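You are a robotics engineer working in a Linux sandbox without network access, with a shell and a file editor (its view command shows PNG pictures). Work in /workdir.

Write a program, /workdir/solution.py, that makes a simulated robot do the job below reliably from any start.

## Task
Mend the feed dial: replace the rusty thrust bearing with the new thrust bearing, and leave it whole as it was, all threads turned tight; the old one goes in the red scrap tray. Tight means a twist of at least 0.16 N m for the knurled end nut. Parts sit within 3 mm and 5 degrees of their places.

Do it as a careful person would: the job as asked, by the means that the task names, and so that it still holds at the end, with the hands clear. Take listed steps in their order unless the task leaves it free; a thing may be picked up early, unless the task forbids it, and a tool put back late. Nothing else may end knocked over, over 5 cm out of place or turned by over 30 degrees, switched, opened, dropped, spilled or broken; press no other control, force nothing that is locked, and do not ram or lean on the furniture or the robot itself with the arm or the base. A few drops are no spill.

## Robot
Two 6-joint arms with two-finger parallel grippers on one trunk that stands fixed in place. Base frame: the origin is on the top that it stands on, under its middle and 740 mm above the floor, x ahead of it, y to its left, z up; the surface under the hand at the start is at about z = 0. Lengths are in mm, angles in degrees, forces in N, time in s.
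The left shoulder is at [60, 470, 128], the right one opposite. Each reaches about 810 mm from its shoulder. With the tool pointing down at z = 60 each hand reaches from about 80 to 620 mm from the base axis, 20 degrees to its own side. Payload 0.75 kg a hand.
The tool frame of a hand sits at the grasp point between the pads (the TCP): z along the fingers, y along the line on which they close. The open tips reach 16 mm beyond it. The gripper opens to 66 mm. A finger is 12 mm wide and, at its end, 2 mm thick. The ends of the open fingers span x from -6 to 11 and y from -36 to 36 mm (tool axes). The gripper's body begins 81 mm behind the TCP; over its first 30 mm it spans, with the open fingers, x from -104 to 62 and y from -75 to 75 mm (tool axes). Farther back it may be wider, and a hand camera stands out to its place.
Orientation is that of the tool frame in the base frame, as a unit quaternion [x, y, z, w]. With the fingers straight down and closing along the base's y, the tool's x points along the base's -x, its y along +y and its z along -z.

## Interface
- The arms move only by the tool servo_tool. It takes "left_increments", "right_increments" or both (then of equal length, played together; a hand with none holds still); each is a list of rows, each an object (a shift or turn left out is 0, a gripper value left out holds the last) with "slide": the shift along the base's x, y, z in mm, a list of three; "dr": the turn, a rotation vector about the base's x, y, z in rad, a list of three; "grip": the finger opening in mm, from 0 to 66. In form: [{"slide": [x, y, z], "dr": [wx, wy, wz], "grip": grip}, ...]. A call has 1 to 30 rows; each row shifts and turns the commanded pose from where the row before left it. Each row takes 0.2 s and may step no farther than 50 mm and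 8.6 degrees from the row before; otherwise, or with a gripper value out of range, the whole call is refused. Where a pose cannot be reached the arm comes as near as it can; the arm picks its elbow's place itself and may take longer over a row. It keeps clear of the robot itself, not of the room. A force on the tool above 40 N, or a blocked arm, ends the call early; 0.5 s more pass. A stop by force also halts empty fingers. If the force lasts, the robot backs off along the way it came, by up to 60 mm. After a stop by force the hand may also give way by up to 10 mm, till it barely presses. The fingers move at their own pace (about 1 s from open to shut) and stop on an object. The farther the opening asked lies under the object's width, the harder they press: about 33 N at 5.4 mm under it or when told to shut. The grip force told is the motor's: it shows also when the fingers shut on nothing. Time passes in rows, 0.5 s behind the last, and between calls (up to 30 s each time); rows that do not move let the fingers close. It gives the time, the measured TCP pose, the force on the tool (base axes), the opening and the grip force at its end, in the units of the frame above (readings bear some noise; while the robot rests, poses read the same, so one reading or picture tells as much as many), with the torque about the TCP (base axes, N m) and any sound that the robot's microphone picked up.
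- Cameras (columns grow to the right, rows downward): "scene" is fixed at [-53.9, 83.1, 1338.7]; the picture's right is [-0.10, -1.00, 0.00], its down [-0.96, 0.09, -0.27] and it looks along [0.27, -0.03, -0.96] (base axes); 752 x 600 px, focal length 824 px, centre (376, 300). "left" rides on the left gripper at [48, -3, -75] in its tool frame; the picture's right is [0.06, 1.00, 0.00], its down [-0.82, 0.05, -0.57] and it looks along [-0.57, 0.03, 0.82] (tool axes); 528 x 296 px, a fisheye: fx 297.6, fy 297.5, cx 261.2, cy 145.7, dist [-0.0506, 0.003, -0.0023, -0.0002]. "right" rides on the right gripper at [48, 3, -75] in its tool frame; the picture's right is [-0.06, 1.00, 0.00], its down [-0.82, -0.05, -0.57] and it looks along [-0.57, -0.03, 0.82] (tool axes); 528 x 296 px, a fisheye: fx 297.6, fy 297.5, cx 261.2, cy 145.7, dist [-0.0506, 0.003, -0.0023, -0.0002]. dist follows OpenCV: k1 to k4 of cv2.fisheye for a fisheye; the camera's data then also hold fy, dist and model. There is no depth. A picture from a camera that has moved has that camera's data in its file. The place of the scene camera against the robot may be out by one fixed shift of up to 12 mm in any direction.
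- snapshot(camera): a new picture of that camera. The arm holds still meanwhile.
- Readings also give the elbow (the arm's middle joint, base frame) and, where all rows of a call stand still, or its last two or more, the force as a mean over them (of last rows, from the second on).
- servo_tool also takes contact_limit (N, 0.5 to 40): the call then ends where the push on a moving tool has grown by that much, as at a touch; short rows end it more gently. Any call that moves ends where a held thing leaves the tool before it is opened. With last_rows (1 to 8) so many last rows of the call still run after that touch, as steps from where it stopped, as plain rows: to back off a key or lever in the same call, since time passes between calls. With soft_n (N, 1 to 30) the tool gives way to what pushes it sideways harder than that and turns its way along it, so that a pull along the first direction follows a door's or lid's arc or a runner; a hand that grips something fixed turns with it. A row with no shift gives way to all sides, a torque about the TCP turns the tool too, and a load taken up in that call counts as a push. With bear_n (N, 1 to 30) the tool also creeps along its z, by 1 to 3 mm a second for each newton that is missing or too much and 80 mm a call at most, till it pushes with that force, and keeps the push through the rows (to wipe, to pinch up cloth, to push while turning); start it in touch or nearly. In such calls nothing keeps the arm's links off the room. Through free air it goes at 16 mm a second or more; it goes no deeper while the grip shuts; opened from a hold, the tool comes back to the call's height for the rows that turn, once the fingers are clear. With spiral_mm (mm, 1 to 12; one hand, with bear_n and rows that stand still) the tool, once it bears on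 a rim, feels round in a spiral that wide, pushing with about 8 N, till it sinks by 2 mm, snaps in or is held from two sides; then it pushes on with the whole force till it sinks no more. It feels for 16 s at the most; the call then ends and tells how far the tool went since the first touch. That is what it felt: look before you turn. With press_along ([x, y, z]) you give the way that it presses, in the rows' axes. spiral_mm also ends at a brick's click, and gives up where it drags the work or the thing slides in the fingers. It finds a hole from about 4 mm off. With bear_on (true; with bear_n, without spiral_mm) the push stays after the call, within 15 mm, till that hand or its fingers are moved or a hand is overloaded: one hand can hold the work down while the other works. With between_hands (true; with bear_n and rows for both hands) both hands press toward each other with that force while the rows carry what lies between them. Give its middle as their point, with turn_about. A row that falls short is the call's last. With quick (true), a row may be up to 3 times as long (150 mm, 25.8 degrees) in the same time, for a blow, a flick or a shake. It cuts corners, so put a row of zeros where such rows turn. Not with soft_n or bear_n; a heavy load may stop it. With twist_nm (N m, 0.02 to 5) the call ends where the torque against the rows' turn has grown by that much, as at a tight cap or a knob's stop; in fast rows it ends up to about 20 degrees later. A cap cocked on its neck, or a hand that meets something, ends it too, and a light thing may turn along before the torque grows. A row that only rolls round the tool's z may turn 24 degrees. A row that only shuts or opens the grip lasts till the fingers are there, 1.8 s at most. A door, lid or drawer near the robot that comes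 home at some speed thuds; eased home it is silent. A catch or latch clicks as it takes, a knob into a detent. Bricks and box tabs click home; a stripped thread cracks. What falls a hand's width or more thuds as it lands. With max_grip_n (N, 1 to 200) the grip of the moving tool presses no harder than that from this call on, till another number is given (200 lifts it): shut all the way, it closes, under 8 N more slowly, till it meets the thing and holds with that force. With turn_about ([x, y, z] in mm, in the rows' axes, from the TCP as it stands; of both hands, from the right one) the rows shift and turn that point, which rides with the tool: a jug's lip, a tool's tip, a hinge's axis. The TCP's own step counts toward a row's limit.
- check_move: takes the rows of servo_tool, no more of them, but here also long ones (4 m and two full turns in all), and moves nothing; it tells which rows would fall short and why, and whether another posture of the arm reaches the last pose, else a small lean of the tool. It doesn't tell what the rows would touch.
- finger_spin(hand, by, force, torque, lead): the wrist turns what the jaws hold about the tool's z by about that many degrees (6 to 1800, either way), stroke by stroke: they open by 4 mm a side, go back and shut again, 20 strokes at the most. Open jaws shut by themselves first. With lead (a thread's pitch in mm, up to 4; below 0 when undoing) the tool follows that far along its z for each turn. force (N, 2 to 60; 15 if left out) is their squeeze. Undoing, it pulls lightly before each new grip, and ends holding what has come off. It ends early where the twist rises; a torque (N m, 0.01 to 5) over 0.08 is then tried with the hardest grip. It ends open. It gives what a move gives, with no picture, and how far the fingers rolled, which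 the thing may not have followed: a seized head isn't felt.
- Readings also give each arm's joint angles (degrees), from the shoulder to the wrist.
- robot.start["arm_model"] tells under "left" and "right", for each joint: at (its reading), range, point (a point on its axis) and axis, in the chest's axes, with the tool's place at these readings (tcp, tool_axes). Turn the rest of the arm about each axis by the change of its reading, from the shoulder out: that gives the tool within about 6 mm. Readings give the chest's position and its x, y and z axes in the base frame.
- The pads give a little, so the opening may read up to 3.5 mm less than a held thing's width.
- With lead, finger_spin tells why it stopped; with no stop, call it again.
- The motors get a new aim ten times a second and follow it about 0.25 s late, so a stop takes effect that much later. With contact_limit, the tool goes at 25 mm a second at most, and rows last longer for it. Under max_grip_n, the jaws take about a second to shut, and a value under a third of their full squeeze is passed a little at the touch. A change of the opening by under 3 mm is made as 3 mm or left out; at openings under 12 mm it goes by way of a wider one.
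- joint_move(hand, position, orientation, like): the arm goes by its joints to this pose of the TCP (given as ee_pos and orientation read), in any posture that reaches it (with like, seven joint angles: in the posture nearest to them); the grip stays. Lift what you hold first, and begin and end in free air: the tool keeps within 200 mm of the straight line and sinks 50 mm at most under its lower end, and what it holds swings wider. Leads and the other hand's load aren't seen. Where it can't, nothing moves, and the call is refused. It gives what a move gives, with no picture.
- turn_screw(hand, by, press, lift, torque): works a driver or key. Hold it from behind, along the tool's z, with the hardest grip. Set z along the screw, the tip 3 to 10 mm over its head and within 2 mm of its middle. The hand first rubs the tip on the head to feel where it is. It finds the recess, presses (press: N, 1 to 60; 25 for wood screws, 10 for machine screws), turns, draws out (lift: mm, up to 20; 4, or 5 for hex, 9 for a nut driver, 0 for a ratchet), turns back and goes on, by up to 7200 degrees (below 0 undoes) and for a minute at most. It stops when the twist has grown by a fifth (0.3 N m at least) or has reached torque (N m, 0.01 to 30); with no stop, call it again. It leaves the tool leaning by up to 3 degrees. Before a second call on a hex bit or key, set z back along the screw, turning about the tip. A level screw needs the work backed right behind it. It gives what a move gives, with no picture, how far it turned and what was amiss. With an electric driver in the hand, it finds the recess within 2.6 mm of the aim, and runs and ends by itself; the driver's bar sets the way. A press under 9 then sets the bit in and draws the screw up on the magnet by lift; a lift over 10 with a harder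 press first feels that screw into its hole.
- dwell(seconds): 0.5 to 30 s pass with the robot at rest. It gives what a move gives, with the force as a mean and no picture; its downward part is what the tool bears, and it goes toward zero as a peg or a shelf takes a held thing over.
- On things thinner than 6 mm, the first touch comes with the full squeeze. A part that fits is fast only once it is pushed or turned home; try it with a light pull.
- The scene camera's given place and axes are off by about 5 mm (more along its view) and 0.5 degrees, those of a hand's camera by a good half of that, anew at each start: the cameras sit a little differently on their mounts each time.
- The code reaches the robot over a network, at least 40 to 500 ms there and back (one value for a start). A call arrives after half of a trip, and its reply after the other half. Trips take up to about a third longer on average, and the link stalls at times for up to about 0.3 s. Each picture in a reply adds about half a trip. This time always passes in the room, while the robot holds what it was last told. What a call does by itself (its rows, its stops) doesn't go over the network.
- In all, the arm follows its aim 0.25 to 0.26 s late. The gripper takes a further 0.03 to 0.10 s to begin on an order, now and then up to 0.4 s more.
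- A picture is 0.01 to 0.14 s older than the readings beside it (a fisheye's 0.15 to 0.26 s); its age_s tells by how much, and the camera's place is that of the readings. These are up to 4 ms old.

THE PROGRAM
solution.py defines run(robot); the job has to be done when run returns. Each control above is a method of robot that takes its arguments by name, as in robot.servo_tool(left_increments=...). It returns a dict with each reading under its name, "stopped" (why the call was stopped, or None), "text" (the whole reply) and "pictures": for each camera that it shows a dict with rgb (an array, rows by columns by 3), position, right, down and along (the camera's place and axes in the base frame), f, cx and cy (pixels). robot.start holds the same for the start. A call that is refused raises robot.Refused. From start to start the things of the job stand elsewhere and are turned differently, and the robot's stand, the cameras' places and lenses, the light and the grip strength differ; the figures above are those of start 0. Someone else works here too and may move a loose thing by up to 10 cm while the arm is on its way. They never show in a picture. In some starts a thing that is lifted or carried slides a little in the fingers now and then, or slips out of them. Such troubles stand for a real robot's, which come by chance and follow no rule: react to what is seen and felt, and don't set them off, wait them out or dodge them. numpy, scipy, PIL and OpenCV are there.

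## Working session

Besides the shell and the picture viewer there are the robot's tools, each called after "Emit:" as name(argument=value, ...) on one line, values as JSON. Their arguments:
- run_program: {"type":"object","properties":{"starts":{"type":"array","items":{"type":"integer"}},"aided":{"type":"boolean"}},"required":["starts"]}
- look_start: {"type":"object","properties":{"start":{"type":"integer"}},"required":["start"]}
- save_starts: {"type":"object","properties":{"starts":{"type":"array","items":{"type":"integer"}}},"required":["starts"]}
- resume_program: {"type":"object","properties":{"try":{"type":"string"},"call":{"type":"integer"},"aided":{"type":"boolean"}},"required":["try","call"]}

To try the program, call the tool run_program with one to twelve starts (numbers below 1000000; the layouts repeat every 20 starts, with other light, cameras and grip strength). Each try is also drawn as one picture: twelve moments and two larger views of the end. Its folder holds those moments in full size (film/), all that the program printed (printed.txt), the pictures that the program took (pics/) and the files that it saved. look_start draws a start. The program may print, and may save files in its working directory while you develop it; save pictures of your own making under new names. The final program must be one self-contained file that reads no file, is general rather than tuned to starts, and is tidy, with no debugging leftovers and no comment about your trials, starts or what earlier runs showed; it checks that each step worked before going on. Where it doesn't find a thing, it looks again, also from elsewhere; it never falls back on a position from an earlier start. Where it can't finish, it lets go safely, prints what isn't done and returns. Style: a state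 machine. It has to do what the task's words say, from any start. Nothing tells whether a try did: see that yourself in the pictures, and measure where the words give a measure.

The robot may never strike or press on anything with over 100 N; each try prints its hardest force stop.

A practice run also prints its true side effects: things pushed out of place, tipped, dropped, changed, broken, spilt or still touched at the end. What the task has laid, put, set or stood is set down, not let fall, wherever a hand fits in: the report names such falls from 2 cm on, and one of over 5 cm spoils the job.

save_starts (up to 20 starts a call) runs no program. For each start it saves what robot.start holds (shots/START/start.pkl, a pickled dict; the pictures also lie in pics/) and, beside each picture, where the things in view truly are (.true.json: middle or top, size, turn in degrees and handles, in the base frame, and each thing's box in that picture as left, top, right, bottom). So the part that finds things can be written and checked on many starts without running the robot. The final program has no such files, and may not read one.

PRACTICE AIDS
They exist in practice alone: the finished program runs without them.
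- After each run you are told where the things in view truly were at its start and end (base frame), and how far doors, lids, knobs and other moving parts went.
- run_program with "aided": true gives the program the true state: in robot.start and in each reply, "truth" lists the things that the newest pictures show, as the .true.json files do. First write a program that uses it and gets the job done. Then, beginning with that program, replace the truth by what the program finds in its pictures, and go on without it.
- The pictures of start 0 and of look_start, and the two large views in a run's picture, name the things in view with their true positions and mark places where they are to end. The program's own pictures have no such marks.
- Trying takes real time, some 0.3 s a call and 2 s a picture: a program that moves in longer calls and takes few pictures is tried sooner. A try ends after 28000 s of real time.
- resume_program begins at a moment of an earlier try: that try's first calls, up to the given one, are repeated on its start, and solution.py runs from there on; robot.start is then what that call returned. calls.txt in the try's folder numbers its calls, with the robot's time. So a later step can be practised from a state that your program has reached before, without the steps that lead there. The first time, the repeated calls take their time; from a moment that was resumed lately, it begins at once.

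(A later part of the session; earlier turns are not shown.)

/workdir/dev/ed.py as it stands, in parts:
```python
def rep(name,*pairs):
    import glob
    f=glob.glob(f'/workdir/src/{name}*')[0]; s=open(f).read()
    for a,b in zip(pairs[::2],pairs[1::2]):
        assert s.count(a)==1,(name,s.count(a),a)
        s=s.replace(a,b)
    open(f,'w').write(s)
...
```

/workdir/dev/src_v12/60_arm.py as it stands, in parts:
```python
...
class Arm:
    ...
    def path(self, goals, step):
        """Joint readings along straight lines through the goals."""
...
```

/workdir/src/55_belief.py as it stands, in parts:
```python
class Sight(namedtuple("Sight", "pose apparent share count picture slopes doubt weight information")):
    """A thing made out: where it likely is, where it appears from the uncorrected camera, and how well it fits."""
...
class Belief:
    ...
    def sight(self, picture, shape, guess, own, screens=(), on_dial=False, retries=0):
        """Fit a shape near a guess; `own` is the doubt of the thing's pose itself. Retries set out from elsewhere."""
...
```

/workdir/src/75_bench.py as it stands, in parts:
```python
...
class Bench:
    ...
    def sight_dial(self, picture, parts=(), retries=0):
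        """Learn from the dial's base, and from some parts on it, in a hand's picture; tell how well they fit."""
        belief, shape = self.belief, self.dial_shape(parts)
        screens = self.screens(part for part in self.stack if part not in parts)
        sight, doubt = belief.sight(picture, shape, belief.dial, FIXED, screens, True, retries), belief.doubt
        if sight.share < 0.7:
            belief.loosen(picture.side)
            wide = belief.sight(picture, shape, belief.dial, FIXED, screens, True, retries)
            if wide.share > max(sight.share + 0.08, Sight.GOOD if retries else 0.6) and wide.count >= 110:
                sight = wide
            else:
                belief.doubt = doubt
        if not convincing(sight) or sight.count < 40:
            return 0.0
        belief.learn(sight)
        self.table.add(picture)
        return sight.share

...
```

View /workdir/pics/a.png

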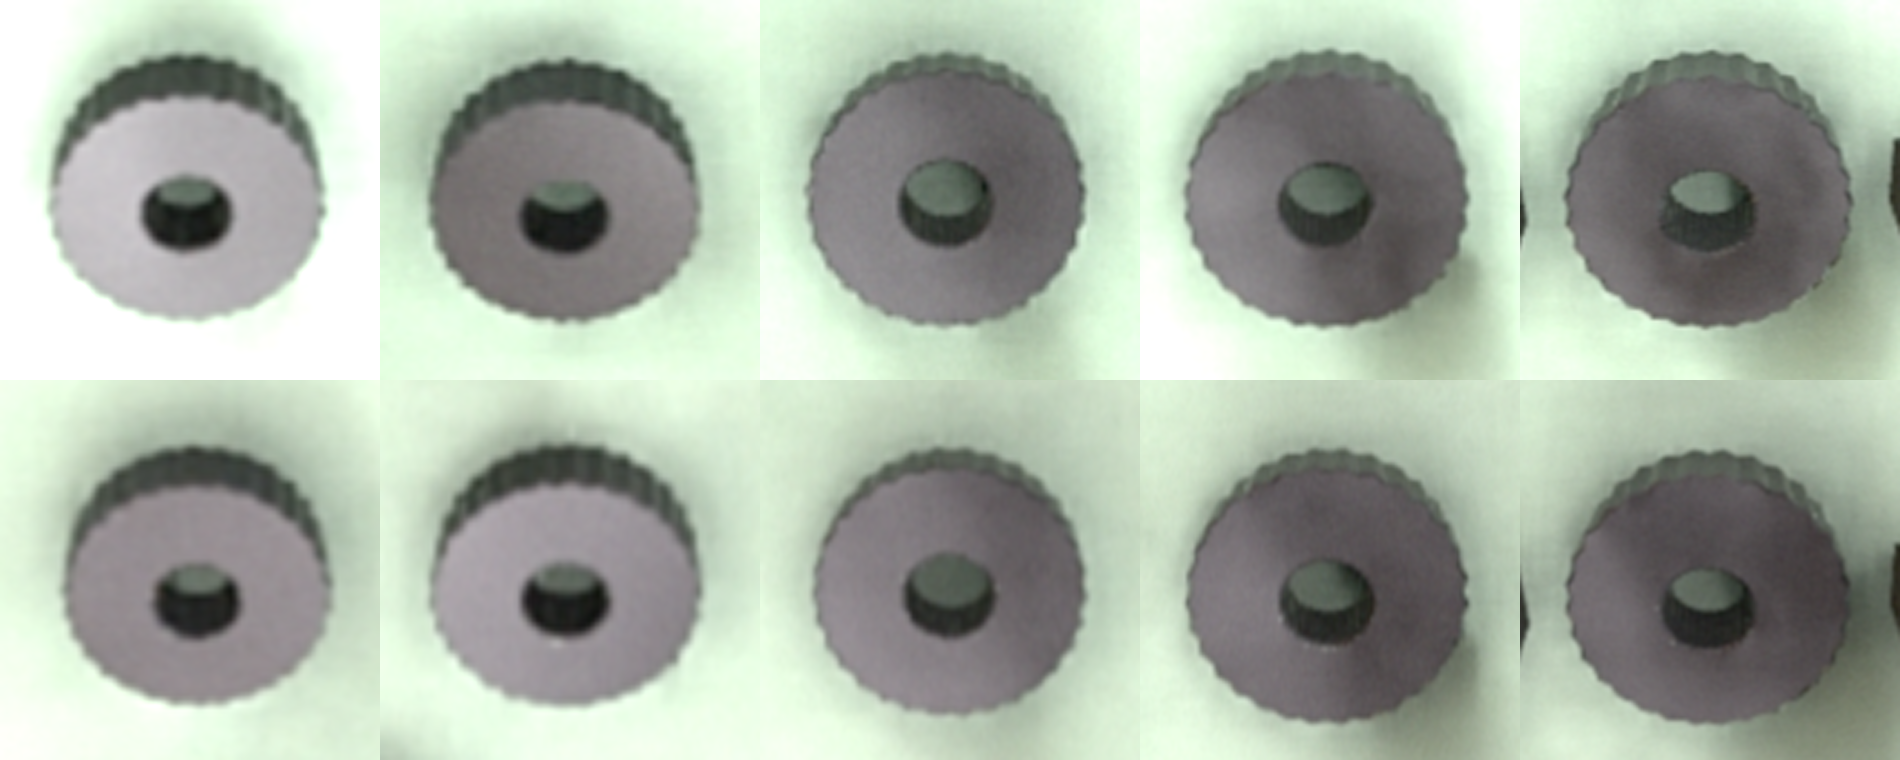

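```bash
cd /workdir && python - <<'E'
import sys; sys.path.insert(0,'dev')
from ed import *
rep('75','if wide.share > max(sight.share + 0.08, Sight.GOOD if retries else 0.6) and wide.count >= 110:',
'if wide.count >= 110 and wide.share > max(sight.share + 0.08, 0.5 + 1.1 / np.sqrt(wide.count)):')
E
python dev/build.py && python dev/names.py solution.py; cp solution.py dev/solution_060.py; cat src/10_math.py src/50_chain.py src/70_table.py; grep -n "#" solution.py | grep -v -- "---" | cut -c1-150
```

```text
undefined set()
unused {'identify', 'choose', 'search', 'survey', 'scrap', 'give_up', 'unscrew', 'pick_up', 'put_on', 'align', 'inspect', 'score', 'note_scale', 'pull_off', 'tighten'}
unknown attrs {'T'}
long [] 2093 lines
# ---------------------------------------------------------------------------
# Frames (4 x 4 matrices, mm)
# ---------------------------------------------------------------------------
EY, EZ = np.eye(3)[1:]


def frame(place=(0, 0, 0), axes=None):
    pose = np.eye(4)
    pose[:3, 3] = place
    if axes is not None:
        pose[:3, :3] = axes
    return pose


def rotation(vector):
    return cv2.Rodrigues(np.asarray(vector, float))[0]


def turn_of(axes):
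    """The rotation vector of a rotation matrix."""
    return Rotation.from_matrix(axes[:3, :3]).as_rotvec()


def upright(place, yaw=0.0):
    return frame(place, rotation(EZ * np.radians(yaw)))


def pitched(degrees):
    return frame(axes=rotation(EY * np.radians(degrees)))


def inverse(pose):
    return frame(-pose[:3, :3].T @ pose[:3, 3], pose[:3, :3].T)


def carry(pose, points):
    return np.asarray(points, float) @ pose[:3, :3].T + pose[:3, 3]


def nudged(pose, twist):
    """The pose shifted, and turned about its own origin, in the outer frame's axes."""
    return frame(pose[:3, 3] + twist[:3], rotation(twist[3:]) @ pose[:3, :3])


def shifted(pose, shift):
    return frame(pose[:3, 3] + shift, pose[:3, :3])


def gap(goal, pose):
    """The twist that nudges pose onto goal."""
    return np.r_[goal[:3, 3] - pose[:3, 3], turn_of(goal[:3, :3] @ pose[:3, :3].T)]


def apart(pose, other):
    """The level distance between two poses."""
    return norm(pose[:2, 3] - other[:2, 3])


def unlike(pose, other):
    """How far two poses differ, turns counting as at 40 mm from the origin."""
    return norm(gap(pose, other) * (1, 1, 1, 40, 40, 40))


def yaw_of(pose):
    return np.degrees(np.arctan2(-pose[0, 1], pose[1, 1]))


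def lean_of(pose):
    return np.degrees(np.arccos(min(1.0, abs(pose[2, 2]))))


def wrap(angle, period=360.0):
    return (angle + period / 2) % period - period / 2


def unit(vectors):
    return vectors / np.maximum(norm(vectors, axis=-1, keepdims=True), 1e-9)


def circle(count):
    angles = np.linspace(0, 2 * np.pi, count, endpoint=False)
    return np.c_[np.cos(angles), np.sin(angles), 0 * angles]


def spread(shifts, turns):
    """Covariance of a twist from deviations in mm and degrees, one for all axes or one each."""
    return np.diag(np.r_[np.ones(3) * shifts, np.ones(3) * np.radians(turns)] ** 2)


def lever(arm):
    """Maps a twist about one point to the same motion about the point `arm` away."""
    matrix = np.eye(6)
    matrix[:3, 3:] = np.cross(np.eye(3), arm).T
    return matrix


# ---------------------------------------------------------------------------
# The arms: kinematics, and where a hand truly is
# ---------------------------------------------------------------------------
DOWN = np.diag([-1.0, 1.0, -1.0])
JOINTS = [0, 1, 3, 4, 5, 6]


def hand_pose(place, yaw, lean=(0, 0, 0)):
    """Fingers down, the camera looking toward `yaw`, then leant by a rotation vector."""
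    return frame(place, rotation(lean) @ rotation(EZ * np.radians(yaw)) @ DOWN)


def yaw_and_lean(pose):
    axis = np.cross(-EZ, pose[:3, 2])
    lean = unit(axis) * np.arctan2(norm(axis), -pose[2, 2])
    return yaw_of(rotation(-lean) @ pose[:3, :3] @ DOWN), lean


class Chain:
    """The six joints of one arm."""

    def __init__(self, model, chest):
        self.rest = np.radians(model["at"])[JOINTS]
        self.limits = np.radians(model["range"])[JOINTS]
        self.limits[4, 0] = np.radians(20)  # any straighter, the wrist may flip over
        self.points = carry(chest, model["point"])[JOINTS]
        self.axes = unit(np.array(model["axis"])[JOINTS] @ chest[:3, :3].T)
        self.tool = chest @ frame(model["tcp"], Rotation.from_matrix(np.transpose(model["tool_axes"])).as_matrix())
        self.shoulder = self.points[1]
        self.length = norm(self.points[2] - self.points[1]) + norm(self.points[4] - self.points[2])
        self.hand_length = norm(self.tool[:3, 3] - self.points[4])

    def forward(self, angles):
        """The tool's pose, and each joint's point and axis."""
        link, points, axes = np.eye(4), [], []
        for point, axis, turn in zip(self.points, self.axes, angles - self.rest):
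            points.append(carry(link, point))
            axes.append(link[:3, :3] @ axis)
            link = link @ frame(point, rotation(axis * turn)) @ frame(-point)
        return link @ self.tool, np.array(points), np.array(axes)

    def jacobian(self, angles):
        tool, points, axes = self.forward(angles)
        return np.vstack([np.cross(axes, tool[:3, 3] - points).T, axes.T])

    def weight_torques(self, angles):
        """The torque (N m) that the arm's own weight puts on each joint, roughly."""
        tool, points, axes = self.forward(angles)
        masses = [(1, (points[1] + points[2]) / 2), (2, (points[2] + points[4]) / 2),
                  (5, points[4] + 60 * tool[:3, 2] - 15 * tool[:3, 0])]
        return 0.01 * sum((np.cross(axes, place - points) @ -EZ) * (np.arange(6) <= last) for last, place in masses)

    def heading(self, place):
        return np.degrees(np.arctan2(place[1] - self.shoulder[1], place[0] - self.shoulder[0]))

    def unwound(self, yaw, place):
        """The same yaw as the wrist meets it, within half a turn of the arm's heading."""
        return self.heading(place) + wrap(yaw - self.heading(place))

    def slack(self, pose):
        """How many mm the arm is short of being stretched."""
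        return self.length - norm(pose[:3, 3] - self.hand_length * pose[:3, 2] - self.shoulder)

    def solve(self, pose, angles=None):
        """Joint angles for a pose, elbow up; as near as possible where it is out of reach."""
        if angles is None:
            heading = np.radians(self.heading(pose[:3, 3]))
            roll = np.radians(wrap(yaw_and_lean(pose)[0] - np.degrees(heading)))
            sense = np.sign(self.axes[0, 2])
            angles = np.array([sense * heading, 0.4, 1.2, 0.0, 1.6, -sense * roll])
        scale = np.array([1, 1, 1, 300, 300, 300])
        for _ in range(25):
            miss = scale * gap(pose, self.forward(angles)[0])
            if norm(miss) < 0.01:
                break
            slopes = scale[:, None] * self.jacobian(angles)
            step = np.linalg.solve(slopes.T @ slopes + 30 * np.eye(6), slopes.T @ miss)
            angles = angles + step / max(1.0, 2.5 * abs(step).max())
            angles[2] = max(angles[2], 0.03)
        return angles

    def reaches(self, pose, spare=8.0):
        if self.slack(pose) < spare:
            return False
        angles = self.solve(pose)
        margins = np.minimum(angles - self.limits[:, 0], self.limits[:, 1] - angles)
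        return bool(np.all(margins > np.radians([5, 0.25 * spare, 0, 5, 0.25 * spare, 8])))




# ---------------------------------------------------------------------------
# The table: where it is bare, how high things stand on it, and the tray
# ---------------------------------------------------------------------------
class Table:
    MIDDLE = np.array([320.0, 0.0])
    CELL = 4.0
    POST = Shape(solids=[(0, 0, 45, 0, 60), (0, 0, 32, 0, 600)])

    def __init__(self):
        self.places = self.MIDDLE + square_grid(440, self.CELL)
        self.free = np.zeros(self.places.shape[:2], bool)

    def within(self, middle, radius):
        return norm(self.places - middle[:2], axis=2) <= radius

    def inside(self, pose, half_sides):
        return np.all(abs((self.places - pose[:2, 3]) @ pose[:2, :2]) <= half_sides, axis=2)

    def bare(self, picture):
        """The cells in which a picture shows the table's green, and all that it shows."""
        colours, shown = picture.top_view(self.places, 0.0)
        redness = tint(colours)[..., 0]
        green = shown & (redness < -0.06) & (colours.sum(2) > 120)
        if green.sum() < 100:
            return np.zeros_like(shown), shown
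        usual = np.median(colours[green & (redness < np.percentile(redness[green], 10) + 0.07)], axis=0)
        like = (norm(tint(colours) - tint(usual), axis=2) < 0.08) & (colours.sum(2) > 0.35 * usual.sum())
        return shown & like, shown

    def add(self, picture):
        bare = self.bare(picture)[0].astype(np.uint8)
        self.free |= cv2.morphologyEx(cv2.medianBlur(bare, 3), cv2.MORPH_OPEN, np.ones((3, 3))) > 0

    def spots(self, cells, least_area, largest):
        """The middles of the patches among some cells that are neither too small nor too long."""
        _, _, sizes, middles = cv2.connectedComponentsWithStats(cells.astype(np.uint8))
        fitting = (sizes[:, 4] * self.CELL ** 2 > least_area) & (sizes[:, 2:4].max(1) * self.CELL < largest)
        return self.places[0, 0] + self.CELL * middles[fitting]

    def specks(self, picture, known, largest):
        """Poses of the small things that a picture shows with bare table, tray or known cells all round."""
        red, eye = is_red(picture.top_view(self.places, 0.0)[0]), picture.pose[:3, 3]
        tray = cv2.dilate(cv2.erode(red.astype(np.uint8), np.ones((5, 5))), np.ones((7, 7))) > 0
        places = self.spots(~(known | self.bare(picture)[0] | red | tray), 200, largest)
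        return [upright((*(place + (eye[:2] - place) * 10 / eye[2]), 0)) for place in places]

    def clearance(self, blocked):
        return self.CELL * cv2.distanceTransform((~blocked).astype(np.uint8), cv2.DIST_L2, 5)

    def relief(self, things):
        """Heights from (cells, height) of known things; all else may rise steeply from its rim."""
        known, heights = self.free.copy(), np.zeros(self.free.shape, np.float32)
        for cells, height in things:
            known |= cells
            heights = np.maximum(heights, cells * np.float32(height))
        return np.maximum(heights, np.minimum(2.75 * self.clearance(known), 270))

    def columns(self, shape, pose):
        """The cells under each solid of a shape, with its height there."""
        lying = abs(pose[2, 2]) < 0.7
        return [(self.within(end, radius + 2), end[2] + radius * lying) for x, y, radius, foot, top in shape.solids
                for end in carry(pose, [(x, y, foot), (x, y, top)])]

    def crowding(self, heights):
        """A measure of how near some points come to the things on the table."""
        layers = []
        for margin, weight in ((4, 10.0), (12, 1.0), (24, 0.1)):
            size = 2 * int(margin / self.CELL) + 1
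            kernel = cv2.getStructuringElement(cv2.MORPH_ELLIPSE, (size, size))
            layers.append((cv2.dilate(heights + np.float32(margin) * (heights > 0), kernel), weight))

        def measure(points):
            columns, rows = np.clip(np.rint((points[:, :2] - self.places[0, 0]) / self.CELL),
                                    0, len(heights) - 1).astype(int).T
            return sum(weight * np.sum(np.maximum(points[:, 2], 0) < layer[rows, columns]) for layer, weight in layers)
        return measure


def find_tray(picture):
    """The pose of a red rectangle of the tray's size, or None."""
    cell = 2.0
    places = Table.MIDDLE + square_grid(440, cell)
    colours, shown = picture.top_view(places, 0.7 * TRAY_RIM)
    red = cv2.morphologyEx((is_red(colours) & shown).astype(np.uint8), cv2.MORPH_OPEN, np.ones((3, 3)))
    for contour in cv2.findContours(red, cv2.RETR_EXTERNAL, cv2.CHAIN_APPROX_SIMPLE)[0]:
        middle, sides, yaw = cv2.minAreaRect(contour)
        if np.all(abs(cell * np.sort(sides)[::-1] - TRAY_SIDES) < 18):
            return upright((*(places[0, 0] + cell * np.array(middle)), 0), yaw + 90 * (sides[0] < sides[1]))
    return None
20:# Frames (4 x 4 matrices, mm)
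116:# Pictures, and fitting the outline of a known shape to their edges
410:# Shapes: the gripper's fingers, the dial and its parts
504:TILTS = (-46, -20, -10, 0, 10, 20, 34)  # of the hand about its closing line; beyond them it meets the table
571:        step = 30 if self.keeps_yaw else 15  # a rim has twelve flats, and may turn if gripped between them
622:        if face.min() > 235:  # glare, as only bright metal gives it
641:# The arms: kinematics, and where a hand truly is
664:        self.limits[4, 0] = np.radians(20)  # any straighter, the wrist may flip over
732:    GOOD = 0.55  # a share that the dial's base plate does not give without the stack
786:        depth = np.r_[guess[:3, 3] - picture.pose[:3, 3], 0, 0, 0] * 0.3 / shape.extent  # from blurred edges
827:    PRELOAD = 8.0  # about the strain that bearing down leaves
835:        self.sense = np.zeros(6)  # which way each joint has last turned
836:        self.strain = np.zeros(3)  # how far the command has gone beyond a hand that is held back
837:        self.aim = None  # the z axis of the commanded pose, while it is known
839:        self.mishaps = 0  # setbacks since the load was gripped
1106:# The table: where it is bare, how high things stand on it, and the tray
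1197:# The bench: finding the things on it, and choosing where the hands go
1346:        if not sight and rise and part.on_dial[2, 3] > part.seat[2, 3] + 3:  # it may hang askew
1592:# The job, as a state machine
1624:        self.scale = []  # the drum's, as it stood at first
1742:        if pitch:  # it will have to be taken up and turned further
1892:        part.in_hand = part.gripped = part.in_hand @ part.rest(part.pitch)  # it may have sat upside down
1965:        arm.failed_grasps.append(part.on_table @ grasp)  # till it has worked
1974:            elif arm.pose[2, 3] < goal[2, 3] + 4:  # the tips are on the table
```

```bash
cd /workdir && time OMP_NUM_THREADS=1 python dev/t77.py; grep -E "====|leads|close|!!!!" runs/059_start358/trace.txt | cut -c1-170 | sed -n 5,50p
```

```text
056_start345 1 [0.51 0.76 0.68 0.21]
056_start347 2 [0.   0.48 0.6  0.16]
056_start349 3 [0.53 0.72 0.64 0.08]
056_start351 2 [ 0.42  0.75  0.67 -0.08]
056_start353 1 [ 0.54  0.5   0.44 -0.  ]
056_start353 3 [ 0.51  0.5   0.39 -0.  ]
051_start329 3 [0.47 0.77 0.63 0.3 ]
051_start330 2 [ 0.58  0.48  0.69 -0.87]
good [0.91 0.95 0.97] 80
#29    close new bearing True TABLE pitch 0 [392.73  82.64   0.  ] -0 ([390.0, 81.0, 6.0], 93.0, 0)
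#32    close new bearing True TABLE pitch 0 [393.06  82.2    0.  ] -0 ([390.0, 81.0, 6.0], 93.0, 0)
#32 ==== UNSCREW end nut t 92.6
#138 ==== PARK end nut t 280.1
#148 ==== PULL_OFF crank t 295.7
#166 ==== PARK crank t 323.3
#167 !!!! Setback('the crank has slipped out of the fingers')
#167 ==== RECOVER crank t 326.3
#167 ==== SEARCH crank t 326.3
#180    leads crank [(55, [344.0, -124.0]), (212, [360.0, -174.0]), (218, [367.0, -175.0])] ([367.0, -161.0, 14.0], 135.0, 90)
#180 ==== IDENTIFY crank t 380.0
#183    close crank True TABLE pitch -90 [ 356.38 -183.7    14.8 ] -134 ([367.0, -161.0, 14.0], 135.0, 90)
#186    close crank True TABLE pitch -90 [ 355.8  -182.83   14.8 ] -134 ([367.0, -161.0, 14.0], 135.0, 90)
#186 ==== INSPECT lock ring t 419.8
#195 ==== PULL_OFF lock ring t 465.8
#216 ==== PARK lock ring t 498.6
#226 ==== NOTE_SCALE drum t 514.0
#236 ==== PULL_OFF drum t 538.3
#257 ==== PARK drum t 573.1
#267 ==== PULL_OFF rusty bearing t 588.7
#292 ==== PARK rusty bearing t 628.0
#303 ==== PICK_UP rusty bearing t 644.8
#321 ==== SCRAP rusty bearing t 677.4
#331 ==== PICK_UP new bearing t 693.3
#343 ==== PARK new bearing t 715.4
#354 ==== PICK_UP new bearing t 735.7
#368 ==== PUT_ON new bearing t 763.5
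#406 ==== PICK_UP drum t 817.7
#420 ==== PUT_ON drum t 840.1
#460 ==== ALIGN drum t 895.8
#469 ==== PICK_UP lock ring t 918.2
#482 ==== PUT_ON lock ring t 941.0
#513 ==== PICK_UP crank t 984.0
#531 ==== PARK crank t 1011.3
#542 ==== IDENTIFY crank t 1034.0
#546    close crank True TABLE pitch -90 [ 359.85 -210.48   14.8 ] -59 ([338.0, -191.0, 14.0], -150.0, 90)
#549    close crank True TABLE pitch -90 [ 359.94 -209.81   14.8 ] -60 ([338.0, -191.0, 14.0], -150.0, 90)
#549 ==== PICK_UP crank t 1073.3
#562 ==== PARK crank t 1125.4
#572 ==== IDENTIFY crank t 1145.7
#576    close crank True TABLE pitch 0 [ 361.87 -207.22    0.  ] -168 ([358.0, -203.0, 27.0], 101.0, 0)
#579    close crank True TABLE pitch 0 [ 361.81 -207.49    0.  ] -168 ([358.0, -203.0, 27.0], 101.0, 0)
#579 ==== PICK_UP crank t 1177.1
#592 ==== PUT_ON crank t 1214.0
#623 ==== PICK_UP end nut t 1257.9
#635 ==== PUT_ON end nut t 1278.2
real	5m12.278s
user	9m54.932s
sys	0m4.984s
```

Emit:
run_program(starts=[377,378,379,380,381,382,383,384,385,386,387,388])

```text
start 377: the program ran to its end; ended at 1075 s after 677 calls; force stops 0; side effects: none; picture: runs/060_start377/film.png
truly, at the start (base frame, mm): new thrust bearing middle [463.0, -43.0, 6.0], turned -151.0 degrees; graduated drum middle [370.0, -130.0, 93.0], turned -90.0 degrees; black lock ring middle [370.0, -130.0, 110.0], turned -90.0 degrees; ball crank middle [370.0, -136.0, 143.0], turned -90.0 degrees; knurled end nut middle [370.0, -130.0, 144.0], turned -90.0 degrees; rusty thrust bearing middle [370.0, -130.0, 76.0], turned -90.0 degrees; red scrap tray top [442.0, 112.0, 4.0], turned 68.0 degrees; yellow center drill middle [310.0, 459.0, 30.0], turned -90.0 degrees; green countersink middle [309.0,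 403.0, 30.0], turned -90.0 degrees; red bar stop middle [309.0, 347.0, 30.0], turned -90.0 degrees; bronze reducing sleeve middle [438.0, 459.0, 30.0], turned -90.0 degrees; bronze reducing sleeve middle [438.0, 403.0, 30.0], turned -90.0 degrees; tooling board middle [355.0, 375.0, 15.0], turned -90.0 degrees; bronze reducing sleeve middle [438.0, 347.0, 30.0], turned -90.0 degrees; blue twist drill middle [300.0, 291.0, 30.0], turned -90.0 degrees; bronze reducing sleeve middle [438.0, 291.0, 30.0], turned -90.0 degrees
truly, at the end (base frame, mm): new thrust bearing middle [370.0, -130.0, 76.0], turned 89.0 degrees; graduated drum middle [370.0, -130.0, 93.0], turned -91.0 degrees; black lock ring middle [370.0, -130.0, 110.0], turned -91.0 degrees; ball crank middle [370.0, -136.0, 143.0], turned -90.0 degrees; knurled end nut middle [370.0, -130.0, 144.0], turned 0.0 degrees; rusty thrust bearing middle [442.0, 111.0, 10.0], turned -30.0 degrees; red scrap tray top [442.0, 112.0, 4.0], turned 68.0 degrees; green countersink middle [309.0, 403.0, 30.0], turned -90.0 degrees; yellow center drill middle [310.0, 459.0, 30.0], turned -90.0 degrees; red bar stop middle [309.0, 347.0, 30.0], turned -90.0 degrees; blue twist drill middle [300.0, 291.0, 30.0], turned -90.0 degrees; tooling board middle [355.0, 375.0, 15.0], turned -90.0 degrees; bronze reducing sleeve middle [438.0, 459.0, 30.0], turned -90.0 degrees; bronze reducing sleeve middle [438.0, 403.0, 30.0], turned -90.0 degrees; bronze reducing sleeve middle [438.0, 347.0, 30.0], turned -90.0 degrees; bronze reducing sleeve middle [438.0, 291.0, 30.0], turned -90.0 degrees
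The feed dial has its new bearing, the nut is tight, and the old bearing is in the tray.

start 378: the program ran to its end; ended at 1049 s after 722 calls; force stops 0; side effects: none; picture: runs/060_start378/film.png
truly, at the start (base frame, mm): new thrust bearing middle [390.0, 81.0, 6.0], turned 93.0 degrees; graduated drum middle [370.0, -30.0, 93.0], turned -90.0 degrees; black lock ring middle [370.0, -30.0, 110.0], turned -90.0 degrees; ball crank middle [370.0, -36.0, 143.0], turned -90.0 degrees; knurled end nut middle [370.0, -30.0, 144.0], turned -90.0 degrees; rusty thrust bearing middle [370.0, -30.0, 76.0], turned -90.0 degrees; red scrap tray top [269.0, 125.0, 4.0], turned 40.0 degrees; red scrap tray middle [269.0, 125.0, 13.0], turned -140.0 degrees; feed dial leaflet middle [587.0, -120.0, 133.0], turned -83.0 degrees; blue twist drill middle [300.0, 391.0, 30.0], turned -90.0 degrees; bronze reducing sleeve middle [438.0, 391.0, 30.0], turned -90.0 degrees; red bar stop middle [309.0, 447.0, 30.0], turned -90.0 degrees
truly, at the end (base frame, mm): new thrust bearing middle [370.0, -30.0, 76.0], turned -118.0 degrees; graduated drum middle [370.0, -30.0, 93.0], turned -90.0 degrees; black lock ring middle [370.0, -30.0, 110.0], turned -90.0 degrees; ball crank middle [370.0, -36.0, 143.0], turned -90.0 degrees; knurled end nut middle [370.0, -30.0, 144.0], turned -20.0 degrees; rusty thrust bearing middle [267.0, 126.0, 10.0], turned -75.0 degrees; red scrap tray top [269.0, 125.0, 4.0], turned 40.0 degrees; red bar stop middle [309.0, 447.0, 30.0], turned -90.0 degrees; blue twist drill middle [300.0, 391.0, 30.0], turned -90.0 degrees; green countersink middle [309.0, 503.0, 30.0], turned -90.0 degrees; yellow center drill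 middle [311.0, 559.0, 30.0], turned -90.0 degrees; tooling board middle [355.0, 475.0, 15.0], turned -90.0 degrees; bronze reducing sleeve middle [438.0, 391.0, 30.0], turned -90.0 degrees; red scrap tray middle [269.0, 125.0, 13.0], turned -140.0 degrees
The feed dial has its new bearing, the nut is tight, and the old bearing is in the tray.

start 379: the program ran to its end; ended at 1186 s after 713 calls; force stops 0; side effects: none; picture: runs/060_start379/film.png
truly, at the start (base frame, mm): new thrust bearing middle [293.0, 19.0, 6.0], turned 177.0 degrees; graduated drum middle [370.0, -80.0, 93.0], turned -90.0 degrees; black lock ring middle [370.0, -80.0, 110.0], turned -90.0 degrees; ball crank middle [370.0, -86.0, 143.0], turned -90.0 degrees; knurled end nut middle [370.0, -80.0, 144.0], turned -90.0 degrees; red scrap tray top [241.0, 165.0, 4.0], turned -45.0 degrees; red scrap tray middle [241.0, 165.0, 13.0], turned 135.0 degrees; feed dial leaflet middle [571.0, -137.0, 133.0], turned -99.0 degrees; blue twist drill middle [300.0, 341.0, 30.0], turned -90.0 degrees; bronze reducing sleeve middle [438.0, 341.0, 30.0], turned -90.0 degrees; red bar stop middle [309.0, 397.0, 30.0], turned -90.0 degrees
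truly, at the end (base frame, mm): graduated drum middle [370.0, -80.0, 93.0], turned -90.0 degrees; black lock ring middle [370.0, -80.0, 110.0], turned -58.0 degrees; ball crank middle [370.0, -86.0, 143.0], turned -90.0 degrees; knurled end nut middle [370.0, -80.0, 144.0], turned 6.0 degrees; rusty thrust bearing middle [237.0, 159.0, 10.0], turned -105.0 degrees; red scrap tray top [241.0, 165.0, 4.0], turned -45.0 degrees; red bar stop middle [309.0, 397.0, 30.0], turned -90.0 degrees; green countersink middle [309.0, 453.0, 30.0], turned -90.0 degrees; blue twist drill middle [300.0, 341.0, 30.0], turned -90.0 degrees; tooling board middle [355.0, 425.0, 15.0], turned -90.0 degrees; bronze reducing sleeve middle [438.0, 341.0, 30.0], turned -90.0 degrees; red scrap tray middle [241.0, 165.0, 13.0], turned 135.0 degrees
PUT_ON: the lock ring has slipped out of the fingers
The feed dial has its new bearing, the nut is tight, and the old bearing is in the tray.

start 380: the program ran to its end; ended at 1006 s after 688 calls; force stops 0; side effects: none; picture: runs/060_start380/film.png
truly, at the start (base frame, mm): new thrust bearing middle [262.0, -99.0, 6.0], turned 177.0 degrees; graduated drum middle [370.0, -30.0, 93.0], turned -90.0 degrees; black lock ring middle [370.0, -30.0, 110.0], turned -90.0 degrees; ball crank middle [370.0, -36.0, 143.0], turned -90.0 degrees; knurled end nut middle [370.0, -30.0, 144.0], turned -90.0 degrees; rusty thrust bearing middle [370.0, -30.0, 76.0], turned -90.0 degrees; red scrap tray top [402.0, 232.0, 4.0], turned 7.0 degrees; red scrap tray middle [402.0, 232.0, 13.0], turned -173.0 degrees; feed dial leaflet middle [568.0, -98.0, 133.0], turned -103.0 degrees; blue twist drill middle [300.0, 391.0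, 30.0], turned -90.0 degrees; bronze reducing sleeve middle [438.0, 391.0, 30.0], turned -90.0 degrees; red bar stop middle [309.0, 447.0, 30.0], turned -90.0 degrees
truly, at the end (base frame, mm): new thrust bearing middle [370.0, -30.0, 76.0], turned -47.0 degrees; graduated drum middle [370.0, -30.0, 93.0], turned -91.0 degrees; black lock ring middle [370.0, -30.0, 110.0], turned -90.0 degrees; ball crank middle [370.0, -36.0, 143.0], turned -90.0 degrees; knurled end nut middle [370.0, -30.0, 144.0], turned 10.0 degrees; rusty thrust bearing middle [402.0, 236.0, 10.0], turned -106.0 degrees; red scrap tray top [402.0, 232.0, 4.0], turned 7.0 degrees; red bar stop middle [309.0, 447.0, 30.0], turned -90.0 degrees; blue twist drill middle [300.0, 391.0, 30.0], turned -90.0 degrees; yellow center drill middle [310.0, 559.0, 30.0], turned -90.0 degrees; tooling board middle [355.0, 475.0, 15.0], turned -90.0 degrees; bronze reducing sleeve middle [438.0, 447.0, 30.0], turned -90.0 degrees; bronze reducing sleeve middle [438.0, 391.0, 30.0], turned -90.0 degrees; bronze reducing sleeve middle [438.0, 503.0, 30.0], turned -90.0 degrees; bronze reducing sleeve middle [438.0, 559.0, 30.0], turned -90.0 degrees; red scrap tray middle [402.0, 232.0, 13.0], turned -173.0 degrees
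The feed dial has its new bearing, the nut is tight, and the old bearing is in the tray.

start 381: the program ran to its end; ended at 1088 s after 725 calls; force stops 0; side effects: none; picture: runs/060_start381/film.png
truly, at the start (base frame, mm): new thrust bearing middle [191.0, -11.0, 6.0], turned 87.0 degrees; graduated drum middle [370.0, -30.0, 93.0], turned -90.0 degrees; black lock ring middle [370.0, -30.0, 110.0], turned -90.0 degrees; ball crank middle [370.0, -36.0, 143.0], turned -90.0 degrees; knurled end nut middle [370.0, -30.0, 144.0], turned -90.0 degrees; red scrap tray top [359.0, 223.0, 4.0], turned 84.0 degrees; red scrap tray middle [359.0, 223.0, 13.0], turned -96.0 degrees; feed dial leaflet middle [588.0, -138.0, 133.0], turned -93.0 degrees; blue twist drill middle [300.0, 391.0, 30.0], turned -90.0 degrees; bronze reducing sleeve middle [438.0, 391.0, 30.0], turned -90.0 degrees; red bar stop middle [309.0, 447.0, 30.0], turned -90.0 degrees
truly, at the end (base frame, mm): graduated drum middle [370.0, -30.0, 93.0], turned -93.0 degrees; black lock ring middle [370.0, -30.0, 110.0], turned -92.0 degrees; ball crank middle [370.0, -36.0, 143.0], turned -91.0 degrees; knurled end nut middle [370.0, -30.0, 144.0], turned 10.0 degrees; rusty thrust bearing middle [361.0, 224.0, 10.0], turned -15.0 degrees; red scrap tray top [359.0, 223.0, 4.0], turned 84.0 degrees; red bar stop middle [309.0, 447.0, 30.0], turned -90.0 degrees; blue twist drill middle [300.0, 391.0, 30.0], turned -90.0 degrees; tooling board middle [355.0, 475.0, 15.0], turned -90.0 degrees; bronze reducing sleeve middle [438.0, 447.0, 30.0], turned -90.0 degrees; bronze reducing sleeve middle [438.0, 391.0, 30.0], turned -90.0 degrees; bronze reducing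 sleeve middle [438.0, 503.0, 30.0], turned -90.0 degrees; red scrap tray middle [359.0, 223.0, 13.0], turned -96.0 degrees
PICK_UP: the new bearing is not seen where it was
The feed dial has its new bearing, the nut is tight, and the old bearing is in the tray.

start 382: the program ran to its end; ended at 944 s after 653 calls; force stops 0; side effects: none; picture: runs/060_start382/film.png
truly, at the start (base frame, mm): new thrust bearing middle [170.0, -87.0, 6.0], turned -46.0 degrees; graduated drum middle [370.0, -130.0, 93.0], turned -90.0 degrees; black lock ring middle [370.0, -130.0, 110.0], turned -90.0 degrees; ball crank middle [370.0, -136.0, 143.0], turned -90.0 degrees; knurled end nut middle [370.0, -130.0, 144.0], turned -90.0 degrees; rusty thrust bearing middle [370.0, -130.0, 76.0], turned -90.0 degrees; red scrap tray top [388.0, 58.0, 4.0], turned 96.0 degrees; yellow center drill middle [310.0, 459.0, 30.0], turned -90.0 degrees; green countersink middle [309.0, 403.0, 30.0], turned -90.0 degrees; red bar stop middle [309.0, 347.0, 30.0], turned -90.0 degrees; bronze reducing sleeve middle [438.0, 459.0, 30.0], turned -90.0 degrees; bronze reducing sleeve middle [438.0, 403.0, 30.0], turned -90.0 degrees; tooling board middle [355.0, 375.0, 15.0], turned -90.0 degrees; blue twist drill middle [300.0, 291.0, 30.0], turned -90.0 degrees; bronze reducing sleeve middle [438.0, 347.0, 30.0], turned -90.0 degrees; bronze reducing sleeve middle [438.0, 291.0, 30.0], turned -90.0 degrees
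truly, at the end (base frame, mm): graduated drum middle [370.0, -130.0, 93.0], turned -90.0 degrees; black lock ring middle [370.0, -130.0, 110.0], turned -90.0 degrees; ball crank middle [370.0, -136.0, 143.0], turned -90.0 degrees; knurled end nut middle [370.0, -130.0, 144.0], turned 0.0 degrees; rusty thrust bearing middle [387.0, 58.0, 10.0], turned -91.0 degrees; red scrap tray top [388.0, 58.0, 4.0], turned 96.0 degrees; green countersink middle [309.0, 403.0, 30.0], turned -90.0 degrees; yellow center drill middle [310.0, 459.0, 30.0], turned -90.0 degrees; red bar stop middle [309.0, 347.0, 30.0], turned -90.0 degrees; blue twist drill middle [300.0, 291.0, 30.0], turned -90.0 degrees; tooling board middle [355.0, 375.0, 15.0], turned -90.0 degrees; bronze reducing sleeve middle [438.0, 403.0, 30.0], turned -90.0 degrees; bronze reducing sleeve middle [438.0, 459.0, 30.0], turned -90.0 degrees; bronze reducing sleeve middle [438.0, 347.0, 30.0], turned -90.0 degrees; bronze reducing sleeve middle [438.0, 291.0, 30.0], turned -90.0 degrees
The feed dial has its new bearing, the nut is tight, and the old bearing is in the tray.

start 383: the program ran to its end; ended at 1008 s after 693 calls; force stops 0; side effects: none; picture: runs/060_start383/film.png
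truly, at the start (base frame, mm): new thrust bearing middle [378.0, -165.0, 6.0], turned -58.0 degrees; graduated drum middle [370.0, -30.0, 93.0], turned -90.0 degrees; black lock ring middle [370.0, -30.0, 110.0], turned -90.0 degrees; ball crank middle [370.0, -36.0, 143.0], turned -90.0 degrees; knurled end nut middle [370.0, -30.0, 144.0], turned -90.0 degrees; red scrap tray top [341.0, 164.0, 4.0], turned 71.0 degrees; red scrap tray middle [341.0, 164.0, 13.0], turned -109.0 degrees; feed dial leaflet middle [608.0, -132.0, 133.0], turned -88.0 degrees; blue twist drill middle [300.0, 391.0, 30.0], turned -90.0 degrees
truly, at the end (base frame, mm): graduated drum middle [370.0, -30.0, 93.0], turned -90.0 degrees; black lock ring middle [370.0, -30.0, 110.0], turned -90.0 degrees; ball crank middle [370.0, -36.0, 143.0], turned -89.0 degrees; knurled end nut middle [370.0, -30.0, 144.0], turned 8.0 degrees; rusty thrust bearing middle [343.0, 166.0, 10.0], turned -46.0 degrees; red scrap tray top [341.0, 164.0, 4.0], turned 71.0 degrees; red bar stop middle [309.0, 447.0, 30.0], turned -90.0 degrees; blue twist drill middle [300.0, 391.0, 30.0], turned -90.0 degrees; green countersink middle [309.0, 503.0, 30.0], turned -90.0 degrees; yellow center drill middle [311.0, 559.0, 30.0], turned -90.0 degrees; tooling board middle [355.0, 475.0, 15.0], turned -90.0 degrees; bronze reducing sleeve middle [438.0, 391.0, 30.0], turned -90.0 degrees; red scrap tray middle [341.0, 164.0, 13.0], turned -109.0 degrees
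The feed dial has its new bearing, the nut is tight, and the old bearing is in the tray.

start 384: the program ran to its end; ended at 955 s after 643 calls; force stops 0; side effects: none; picture: runs/060_start384/film.png
truly, at the start (base frame, mm): new thrust bearing middle [109.0, 45.0, 6.0], turned 63.0 degrees; graduated drum middle [320.0, -80.0, 93.0], turned -90.0 degrees; black lock ring middle [320.0, -80.0, 110.0], turned -90.0 degrees; ball crank middle [320.0, -86.0, 143.0], turned -90.0 degrees; knurled end nut middle [320.0, -80.0, 144.0], turned -90.0 degrees; red scrap tray top [341.0, 100.0, 4.0], turned 80.0 degrees; red scrap tray middle [341.0, 100.0, 13.0], turned -100.0 degrees; blue twist drill middle [250.0, 341.0, 30.0], turned -90.0 degrees; feed dial leaflet middle [598.0, -126.0, 133.0], turned -89.0 degrees; bronze reducing sleeve middle [388.0, 341.0, 30.0], turned -90.0 degrees; red bar stop middle [259.0, 397.0, 30.0], turned -90.0 degrees; bronze reducing sleeve middle [388.0, 397.0, 30.0], turned -90.0 degrees
truly, at the end (base frame, mm): graduated drum middle [320.0, -80.0, 93.0], turned -90.0 degrees; black lock ring middle [320.0, -80.0, 110.0], turned -90.0 degrees; ball crank middle [320.0, -86.0, 143.0], turned -90.0 degrees; knurled end nut middle [320.0, -80.0, 144.0], turned -8.0 degrees; rusty thrust bearing middle [339.0, 101.0, 10.0], turned 0.0 degrees; red scrap tray top [341.0, 100.0, 4.0], turned 80.0 degrees; green countersink middle [259.0, 453.0, 30.0], turned -90.0 degrees; red bar stop middle [259.0, 397.0, 30.0], turned -90.0 degrees; yellow center drill middle [261.0, 509.0, 30.0], turned -90.0 degrees; blue twist drill middle [250.0, 341.0, 30.0], turned -90.0 degrees; tooling board middle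 [305.0, 425.0, 15.0], turned -90.0 degrees; bronze reducing sleeve middle [388.0, 453.0, 30.0], turned -90.0 degrees; bronze reducing sleeve middle [388.0, 397.0, 30.0], turned -90.0 degrees; bronze reducing sleeve middle [388.0, 509.0, 30.0], turned -90.0 degrees; bronze reducing sleeve middle [388.0, 341.0, 30.0], turned -90.0 degrees
The feed dial has its new bearing, the nut is tight, and the old bearing is in the tray.

start 385: the program ran to its end; ended at 939 s after 674 calls; force stops 0; side effects: none; picture: runs/060_start385/film.png
truly, at the start (base frame, mm): new thrust bearing middle [238.0, -106.0, 6.0], turned -114.0 degrees; graduated drum middle [320.0, -180.0, 93.0], turned -90.0 degrees; black lock ring middle [320.0, -180.0, 110.0], turned -90.0 degrees; ball crank middle [320.0, -186.0, 143.0], turned -90.0 degrees; knurled end nut middle [320.0, -180.0, 144.0], turned -90.0 degrees; red scrap tray top [324.0, 84.0, 4.0], turned 78.0 degrees; yellow center drill middle [260.0, 409.0, 30.0], turned -90.0 degrees; bronze reducing sleeve middle [388.0, 409.0, 30.0], turned -90.0 degrees; green countersink middle [259.0, 353.0, 30.0], turned -90.0 degrees; bronze reducing sleeve middle [388.0, 353.0, 30.0], turned -90.0 degrees; red bar stop middle [259.0, 297.0, 30.0], turned -90.0 degrees; tooling board middle [305.0, 325.0, 15.0], turned -90.0 degrees; bronze reducing sleeve middle [388.0, 297.0, 30.0], turned -90.0 degrees; blue twist drill middle [250.0, 241.0, 30.0], turned -90.0 degrees; bronze reducing sleeve middle [388.0, 241.0, 30.0], turned -90.0 degrees; tooling leaflet middle [598.0, 630.0, 133.0], turned -90.0 degrees
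truly, at the end (base frame, mm): new thrust bearing middle [320.0, -180.0, 76.0], turned 125.0 degrees; graduated drum middle [320.0, -180.0, 93.0], turned -90.0 degrees; black lock ring middle [320.0, -180.0, 110.0], turned -90.0 degrees; ball crank middle [320.0, -186.0, 143.0], turned -90.0 degrees; knurled end nut middle [320.0, -180.0, 144.0], turned 2.0 degrees; rusty thrust bearing middle [323.0, 87.0, 10.0], turned -15.0 degrees; red scrap tray top [324.0, 84.0, 4.0], turned 78.0 degrees; yellow center drill middle [260.0, 409.0, 30.0], turned -90.0 degrees; green countersink middle [259.0, 353.0, 30.0], turned -90.0 degrees; red bar stop middle [259.0, 297.0, 30.0], turned -90.0 degrees; bronze reducing sleeve middle [388.0, 409.0, 30.0], turned -90.0 degrees; bronze reducing sleeve middle [388.0, 353.0, 30.0], turned -90.0 degrees; tooling board middle [305.0, 325.0, 15.0], turned -90.0 degrees; blue twist drill middle [250.0, 241.0, 30.0], turned -90.0 degrees; bronze reducing sleeve middle [388.0, 297.0, 30.0], turned -90.0 degrees; bronze reducing sleeve middle [388.0, 241.0, 30.0], turned -90.0 degrees
The feed dial has its new bearing, the nut is tight, and the old bearing is in the tray.

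start 386: the program ran to its end; ended at 1100 s after 755 calls; force stops 0; side effects: none; picture: runs/060_start386/film.png
truly, at the start (base frame, mm): new thrust bearing middle [375.0, 41.0, 6.0], turned 158.0 degrees; graduated drum middle [370.0, -80.0, 93.0], turned -90.0 degrees; black lock ring middle [370.0, -80.0, 110.0], turned -90.0 degrees; ball crank middle [370.0, -86.0, 143.0], turned -90.0 degrees; knurled end nut middle [370.0, -80.0, 144.0], turned -90.0 degrees; red scrap tray top [214.0, 96.0, 4.0], turned -159.0 degrees; red scrap tray middle [214.0, 96.0, 13.0], turned 21.0 degrees; blue twist drill middle [300.0, 341.0, 30.0], turned -90.0 degrees; bronze reducing sleeve middle [438.0, 341.0, 30.0], turned -90.0 degrees; feed dial leaflet middle [626.0, -190.0, 133.0], turned -100.0 degrees; red bar stop middle [309.0, 397.0, 30.0], turned -90.0 degrees
truly, at the end (base frame, mm): graduated drum middle [370.0, -80.0, 93.0], turned -90.0 degrees; black lock ring middle [370.0, -80.0, 110.0], turned -90.0 degrees; ball crank middle [370.0, -86.0, 143.0], turned -90.0 degrees; knurled end nut middle [370.0, -80.0, 144.0], turned 64.0 degrees; rusty thrust bearing middle [216.0, 94.0, 10.0], turned -30.0 degrees; red scrap tray top [214.0, 96.0, 4.0], turned -159.0 degrees; green countersink middle [309.0, 453.0, 30.0], turned -90.0 degrees; red bar stop middle [309.0, 397.0, 30.0], turned -90.0 degrees; yellow center drill middle [310.0, 509.0, 30.0], turned -90.0 degrees; blue twist drill middle [300.0, 341.0, 30.0], turned -90.0 degrees; tooling board middle [355.0, 425.0, 15.0], turned -90.0 degrees; bronze reducing sleeve middle [438.0, 453.0, 30.0], turned -90.0 degrees; bronze reducing sleeve middle [438.0, 397.0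, 30.0], turned -90.0 degrees; bronze reducing sleeve middle [438.0, 509.0, 30.0], turned -90.0 degrees; bronze reducing sleeve middle [438.0, 341.0, 30.0], turned -90.0 degrees
PICK_UP: the end nut is not seen where it was
The feed dial has its new bearing, the nut is tight, and the old bearing is in the tray.

start 387: the program ran to its end; ended at 1352 s after 785 calls; force stops 0; side effects: none; picture: runs/060_start387/film.png
truly, at the start (base frame, mm): new thrust bearing middle [175.0, -136.0, 6.0], turned 64.0 degrees; graduated drum middle [320.0, -80.0, 93.0], turned -90.0 degrees; black lock ring middle [320.0, -80.0, 110.0], turned -90.0 degrees; ball crank middle [320.0, -86.0, 143.0], turned -90.0 degrees; knurled end nut middle [320.0, -80.0, 144.0], turned -90.0 degrees; red scrap tray top [297.0, 157.0, 4.0], turned 99.0 degrees; red scrap tray middle [297.0, 157.0, 13.0], turned -81.0 degrees; blue twist drill middle [250.0, 341.0, 30.0], turned -90.0 degrees; bronze reducing sleeve middle [388.0, 341.0, 30.0], turned -90.0 degrees; feed dial leaflet middle [600.0, -26.0, 133.0], turned -88.0 degrees; red bar stop middle [259.0, 397.0, 30.0], turned -90.0 degrees; bronze reducing sleeve middle [388.0, 397.0, 30.0], turned -90.0 degrees
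truly, at the end (base frame, mm): graduated drum middle [320.0, -80.0, 93.0], turned -89.0 degrees; black lock ring middle [320.0, -80.0, 110.0], turned -78.0 degrees; ball crank middle [320.0, -86.0, 143.0], turned -90.0 degrees; knurled end nut middle [320.0, -80.0, 144.0], turned -106.0 degrees; rusty thrust bearing middle [294.0, 157.0, 10.0], turned 44.0 degrees; red scrap tray top [297.0, 157.0, 4.0], turned 99.0 degrees; green countersink middle [259.0, 453.0, 30.0], turned -90.0 degrees; red bar stop middle [259.0, 397.0, 30.0], turned -90.0 degrees; yellow center drill middle [260.0, 509.0, 30.0], turned -90.0 degrees; blue twist drill middle [250.0, 341.0, 30.0], turned -90.0 degrees; tooling board middle [305.0, 425.0, 15.0], turned -90.0 degrees; bronze reducing sleeve middle [388.0, 453.0, 30.0], turned -90.0 degrees; bronze reducing sleeve middle [388.0, 397.0, 30.0], turned -90.0 degrees; bronze reducing sleeve middle [388.0, 509.0, 30.0], turned -90.0 degrees; bronze reducing sleeve middle [388.0, 341.0, 30.0], turned -90.0 degrees; red scrap tray middle [297.0, 157.0, 13.0], turned -81.0 degrees
PULL_OFF: the lock ring has slipped out of the fingers
PUT_ON: the drum has slipped out of the fingers
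The feed dial has its new bearing, the nut is tight, and the old bearing is in the tray.

start 388: the program ran to its end; ended at 1160 s after 677 calls; force stops 0; side effects: none; picture: runs/060_start388/film.png
truly, at the start (base frame, mm): new thrust bearing middle [171.0, 119.0, 6.0], turned -171.0 degrees; graduated drum middle [320.0, -80.0, 93.0], turned -90.0 degrees; black lock ring middle [320.0, -80.0, 110.0], turned -90.0 degrees; ball crank middle [320.0, -86.0, 143.0], turned -90.0 degrees; knurled end nut middle [320.0, -80.0, 144.0], turned -90.0 degrees; red scrap tray top [303.0, 117.0, 4.0], turned 80.0 degrees; red scrap tray middle [303.0, 117.0, 13.0], turned -100.0 degrees; feed dial leaflet middle [536.0, -88.0, 133.0], turned -93.0 degrees; blue twist drill middle [250.0, 341.0, 30.0], turned -90.0 degrees; bronze reducing sleeve middle [388.0, 341.0, 30.0], turned -90.0 degrees; red bar stop middle [259.0, 397.0, 30.0], turned -90.0 degrees; bronze reducing sleeve middle [388.0, 397.0, 30.0], turned -90.0 degrees
truly, at the end (base frame, mm): new thrust bearing middle [320.0, -80.0, 76.0], turned 10.0 degrees; graduated drum middle [320.0, -80.0, 93.0], turned -90.0 degrees; black lock ring middle [320.0, -80.0, 110.0], turned -90.0 degrees; ball crank middle [320.0, -86.0, 143.0], turned -90.0 degrees; knurled end nut middle [320.0, -80.0, 144.0], turned 4.0 degrees; rusty thrust bearing middle [302.0, 119.0, 10.0], turned 1.0 degrees; red scrap tray top [303.0, 117.0, 4.0], turned 80.0 degrees; green countersink middle [259.0, 453.0, 30.0], turned -90.0 degrees; red bar stop middle [259.0, 397.0, 30.0], turned -90.0 degrees; yellow center drill middle [261.0, 509.0, 30.0], turned -90.0 degrees; blue twist drill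 middle [250.0, 341.0, 30.0], turned -90.0 degrees; tooling board middle [305.0, 425.0, 15.0], turned -90.0 degrees; bronze reducing sleeve middle [388.0, 453.0, 30.0], turned -90.0 degrees; bronze reducing sleeve middle [388.0, 397.0, 30.0], turned -90.0 degrees; bronze reducing sleeve middle [388.0, 509.0, 30.0], turned -90.0 degrees; bronze reducing sleeve middle [388.0, 341.0, 30.0], turned -90.0 degrees
The feed dial has its new bearing, the nut is tight, and the old bearing is in the tray.
```

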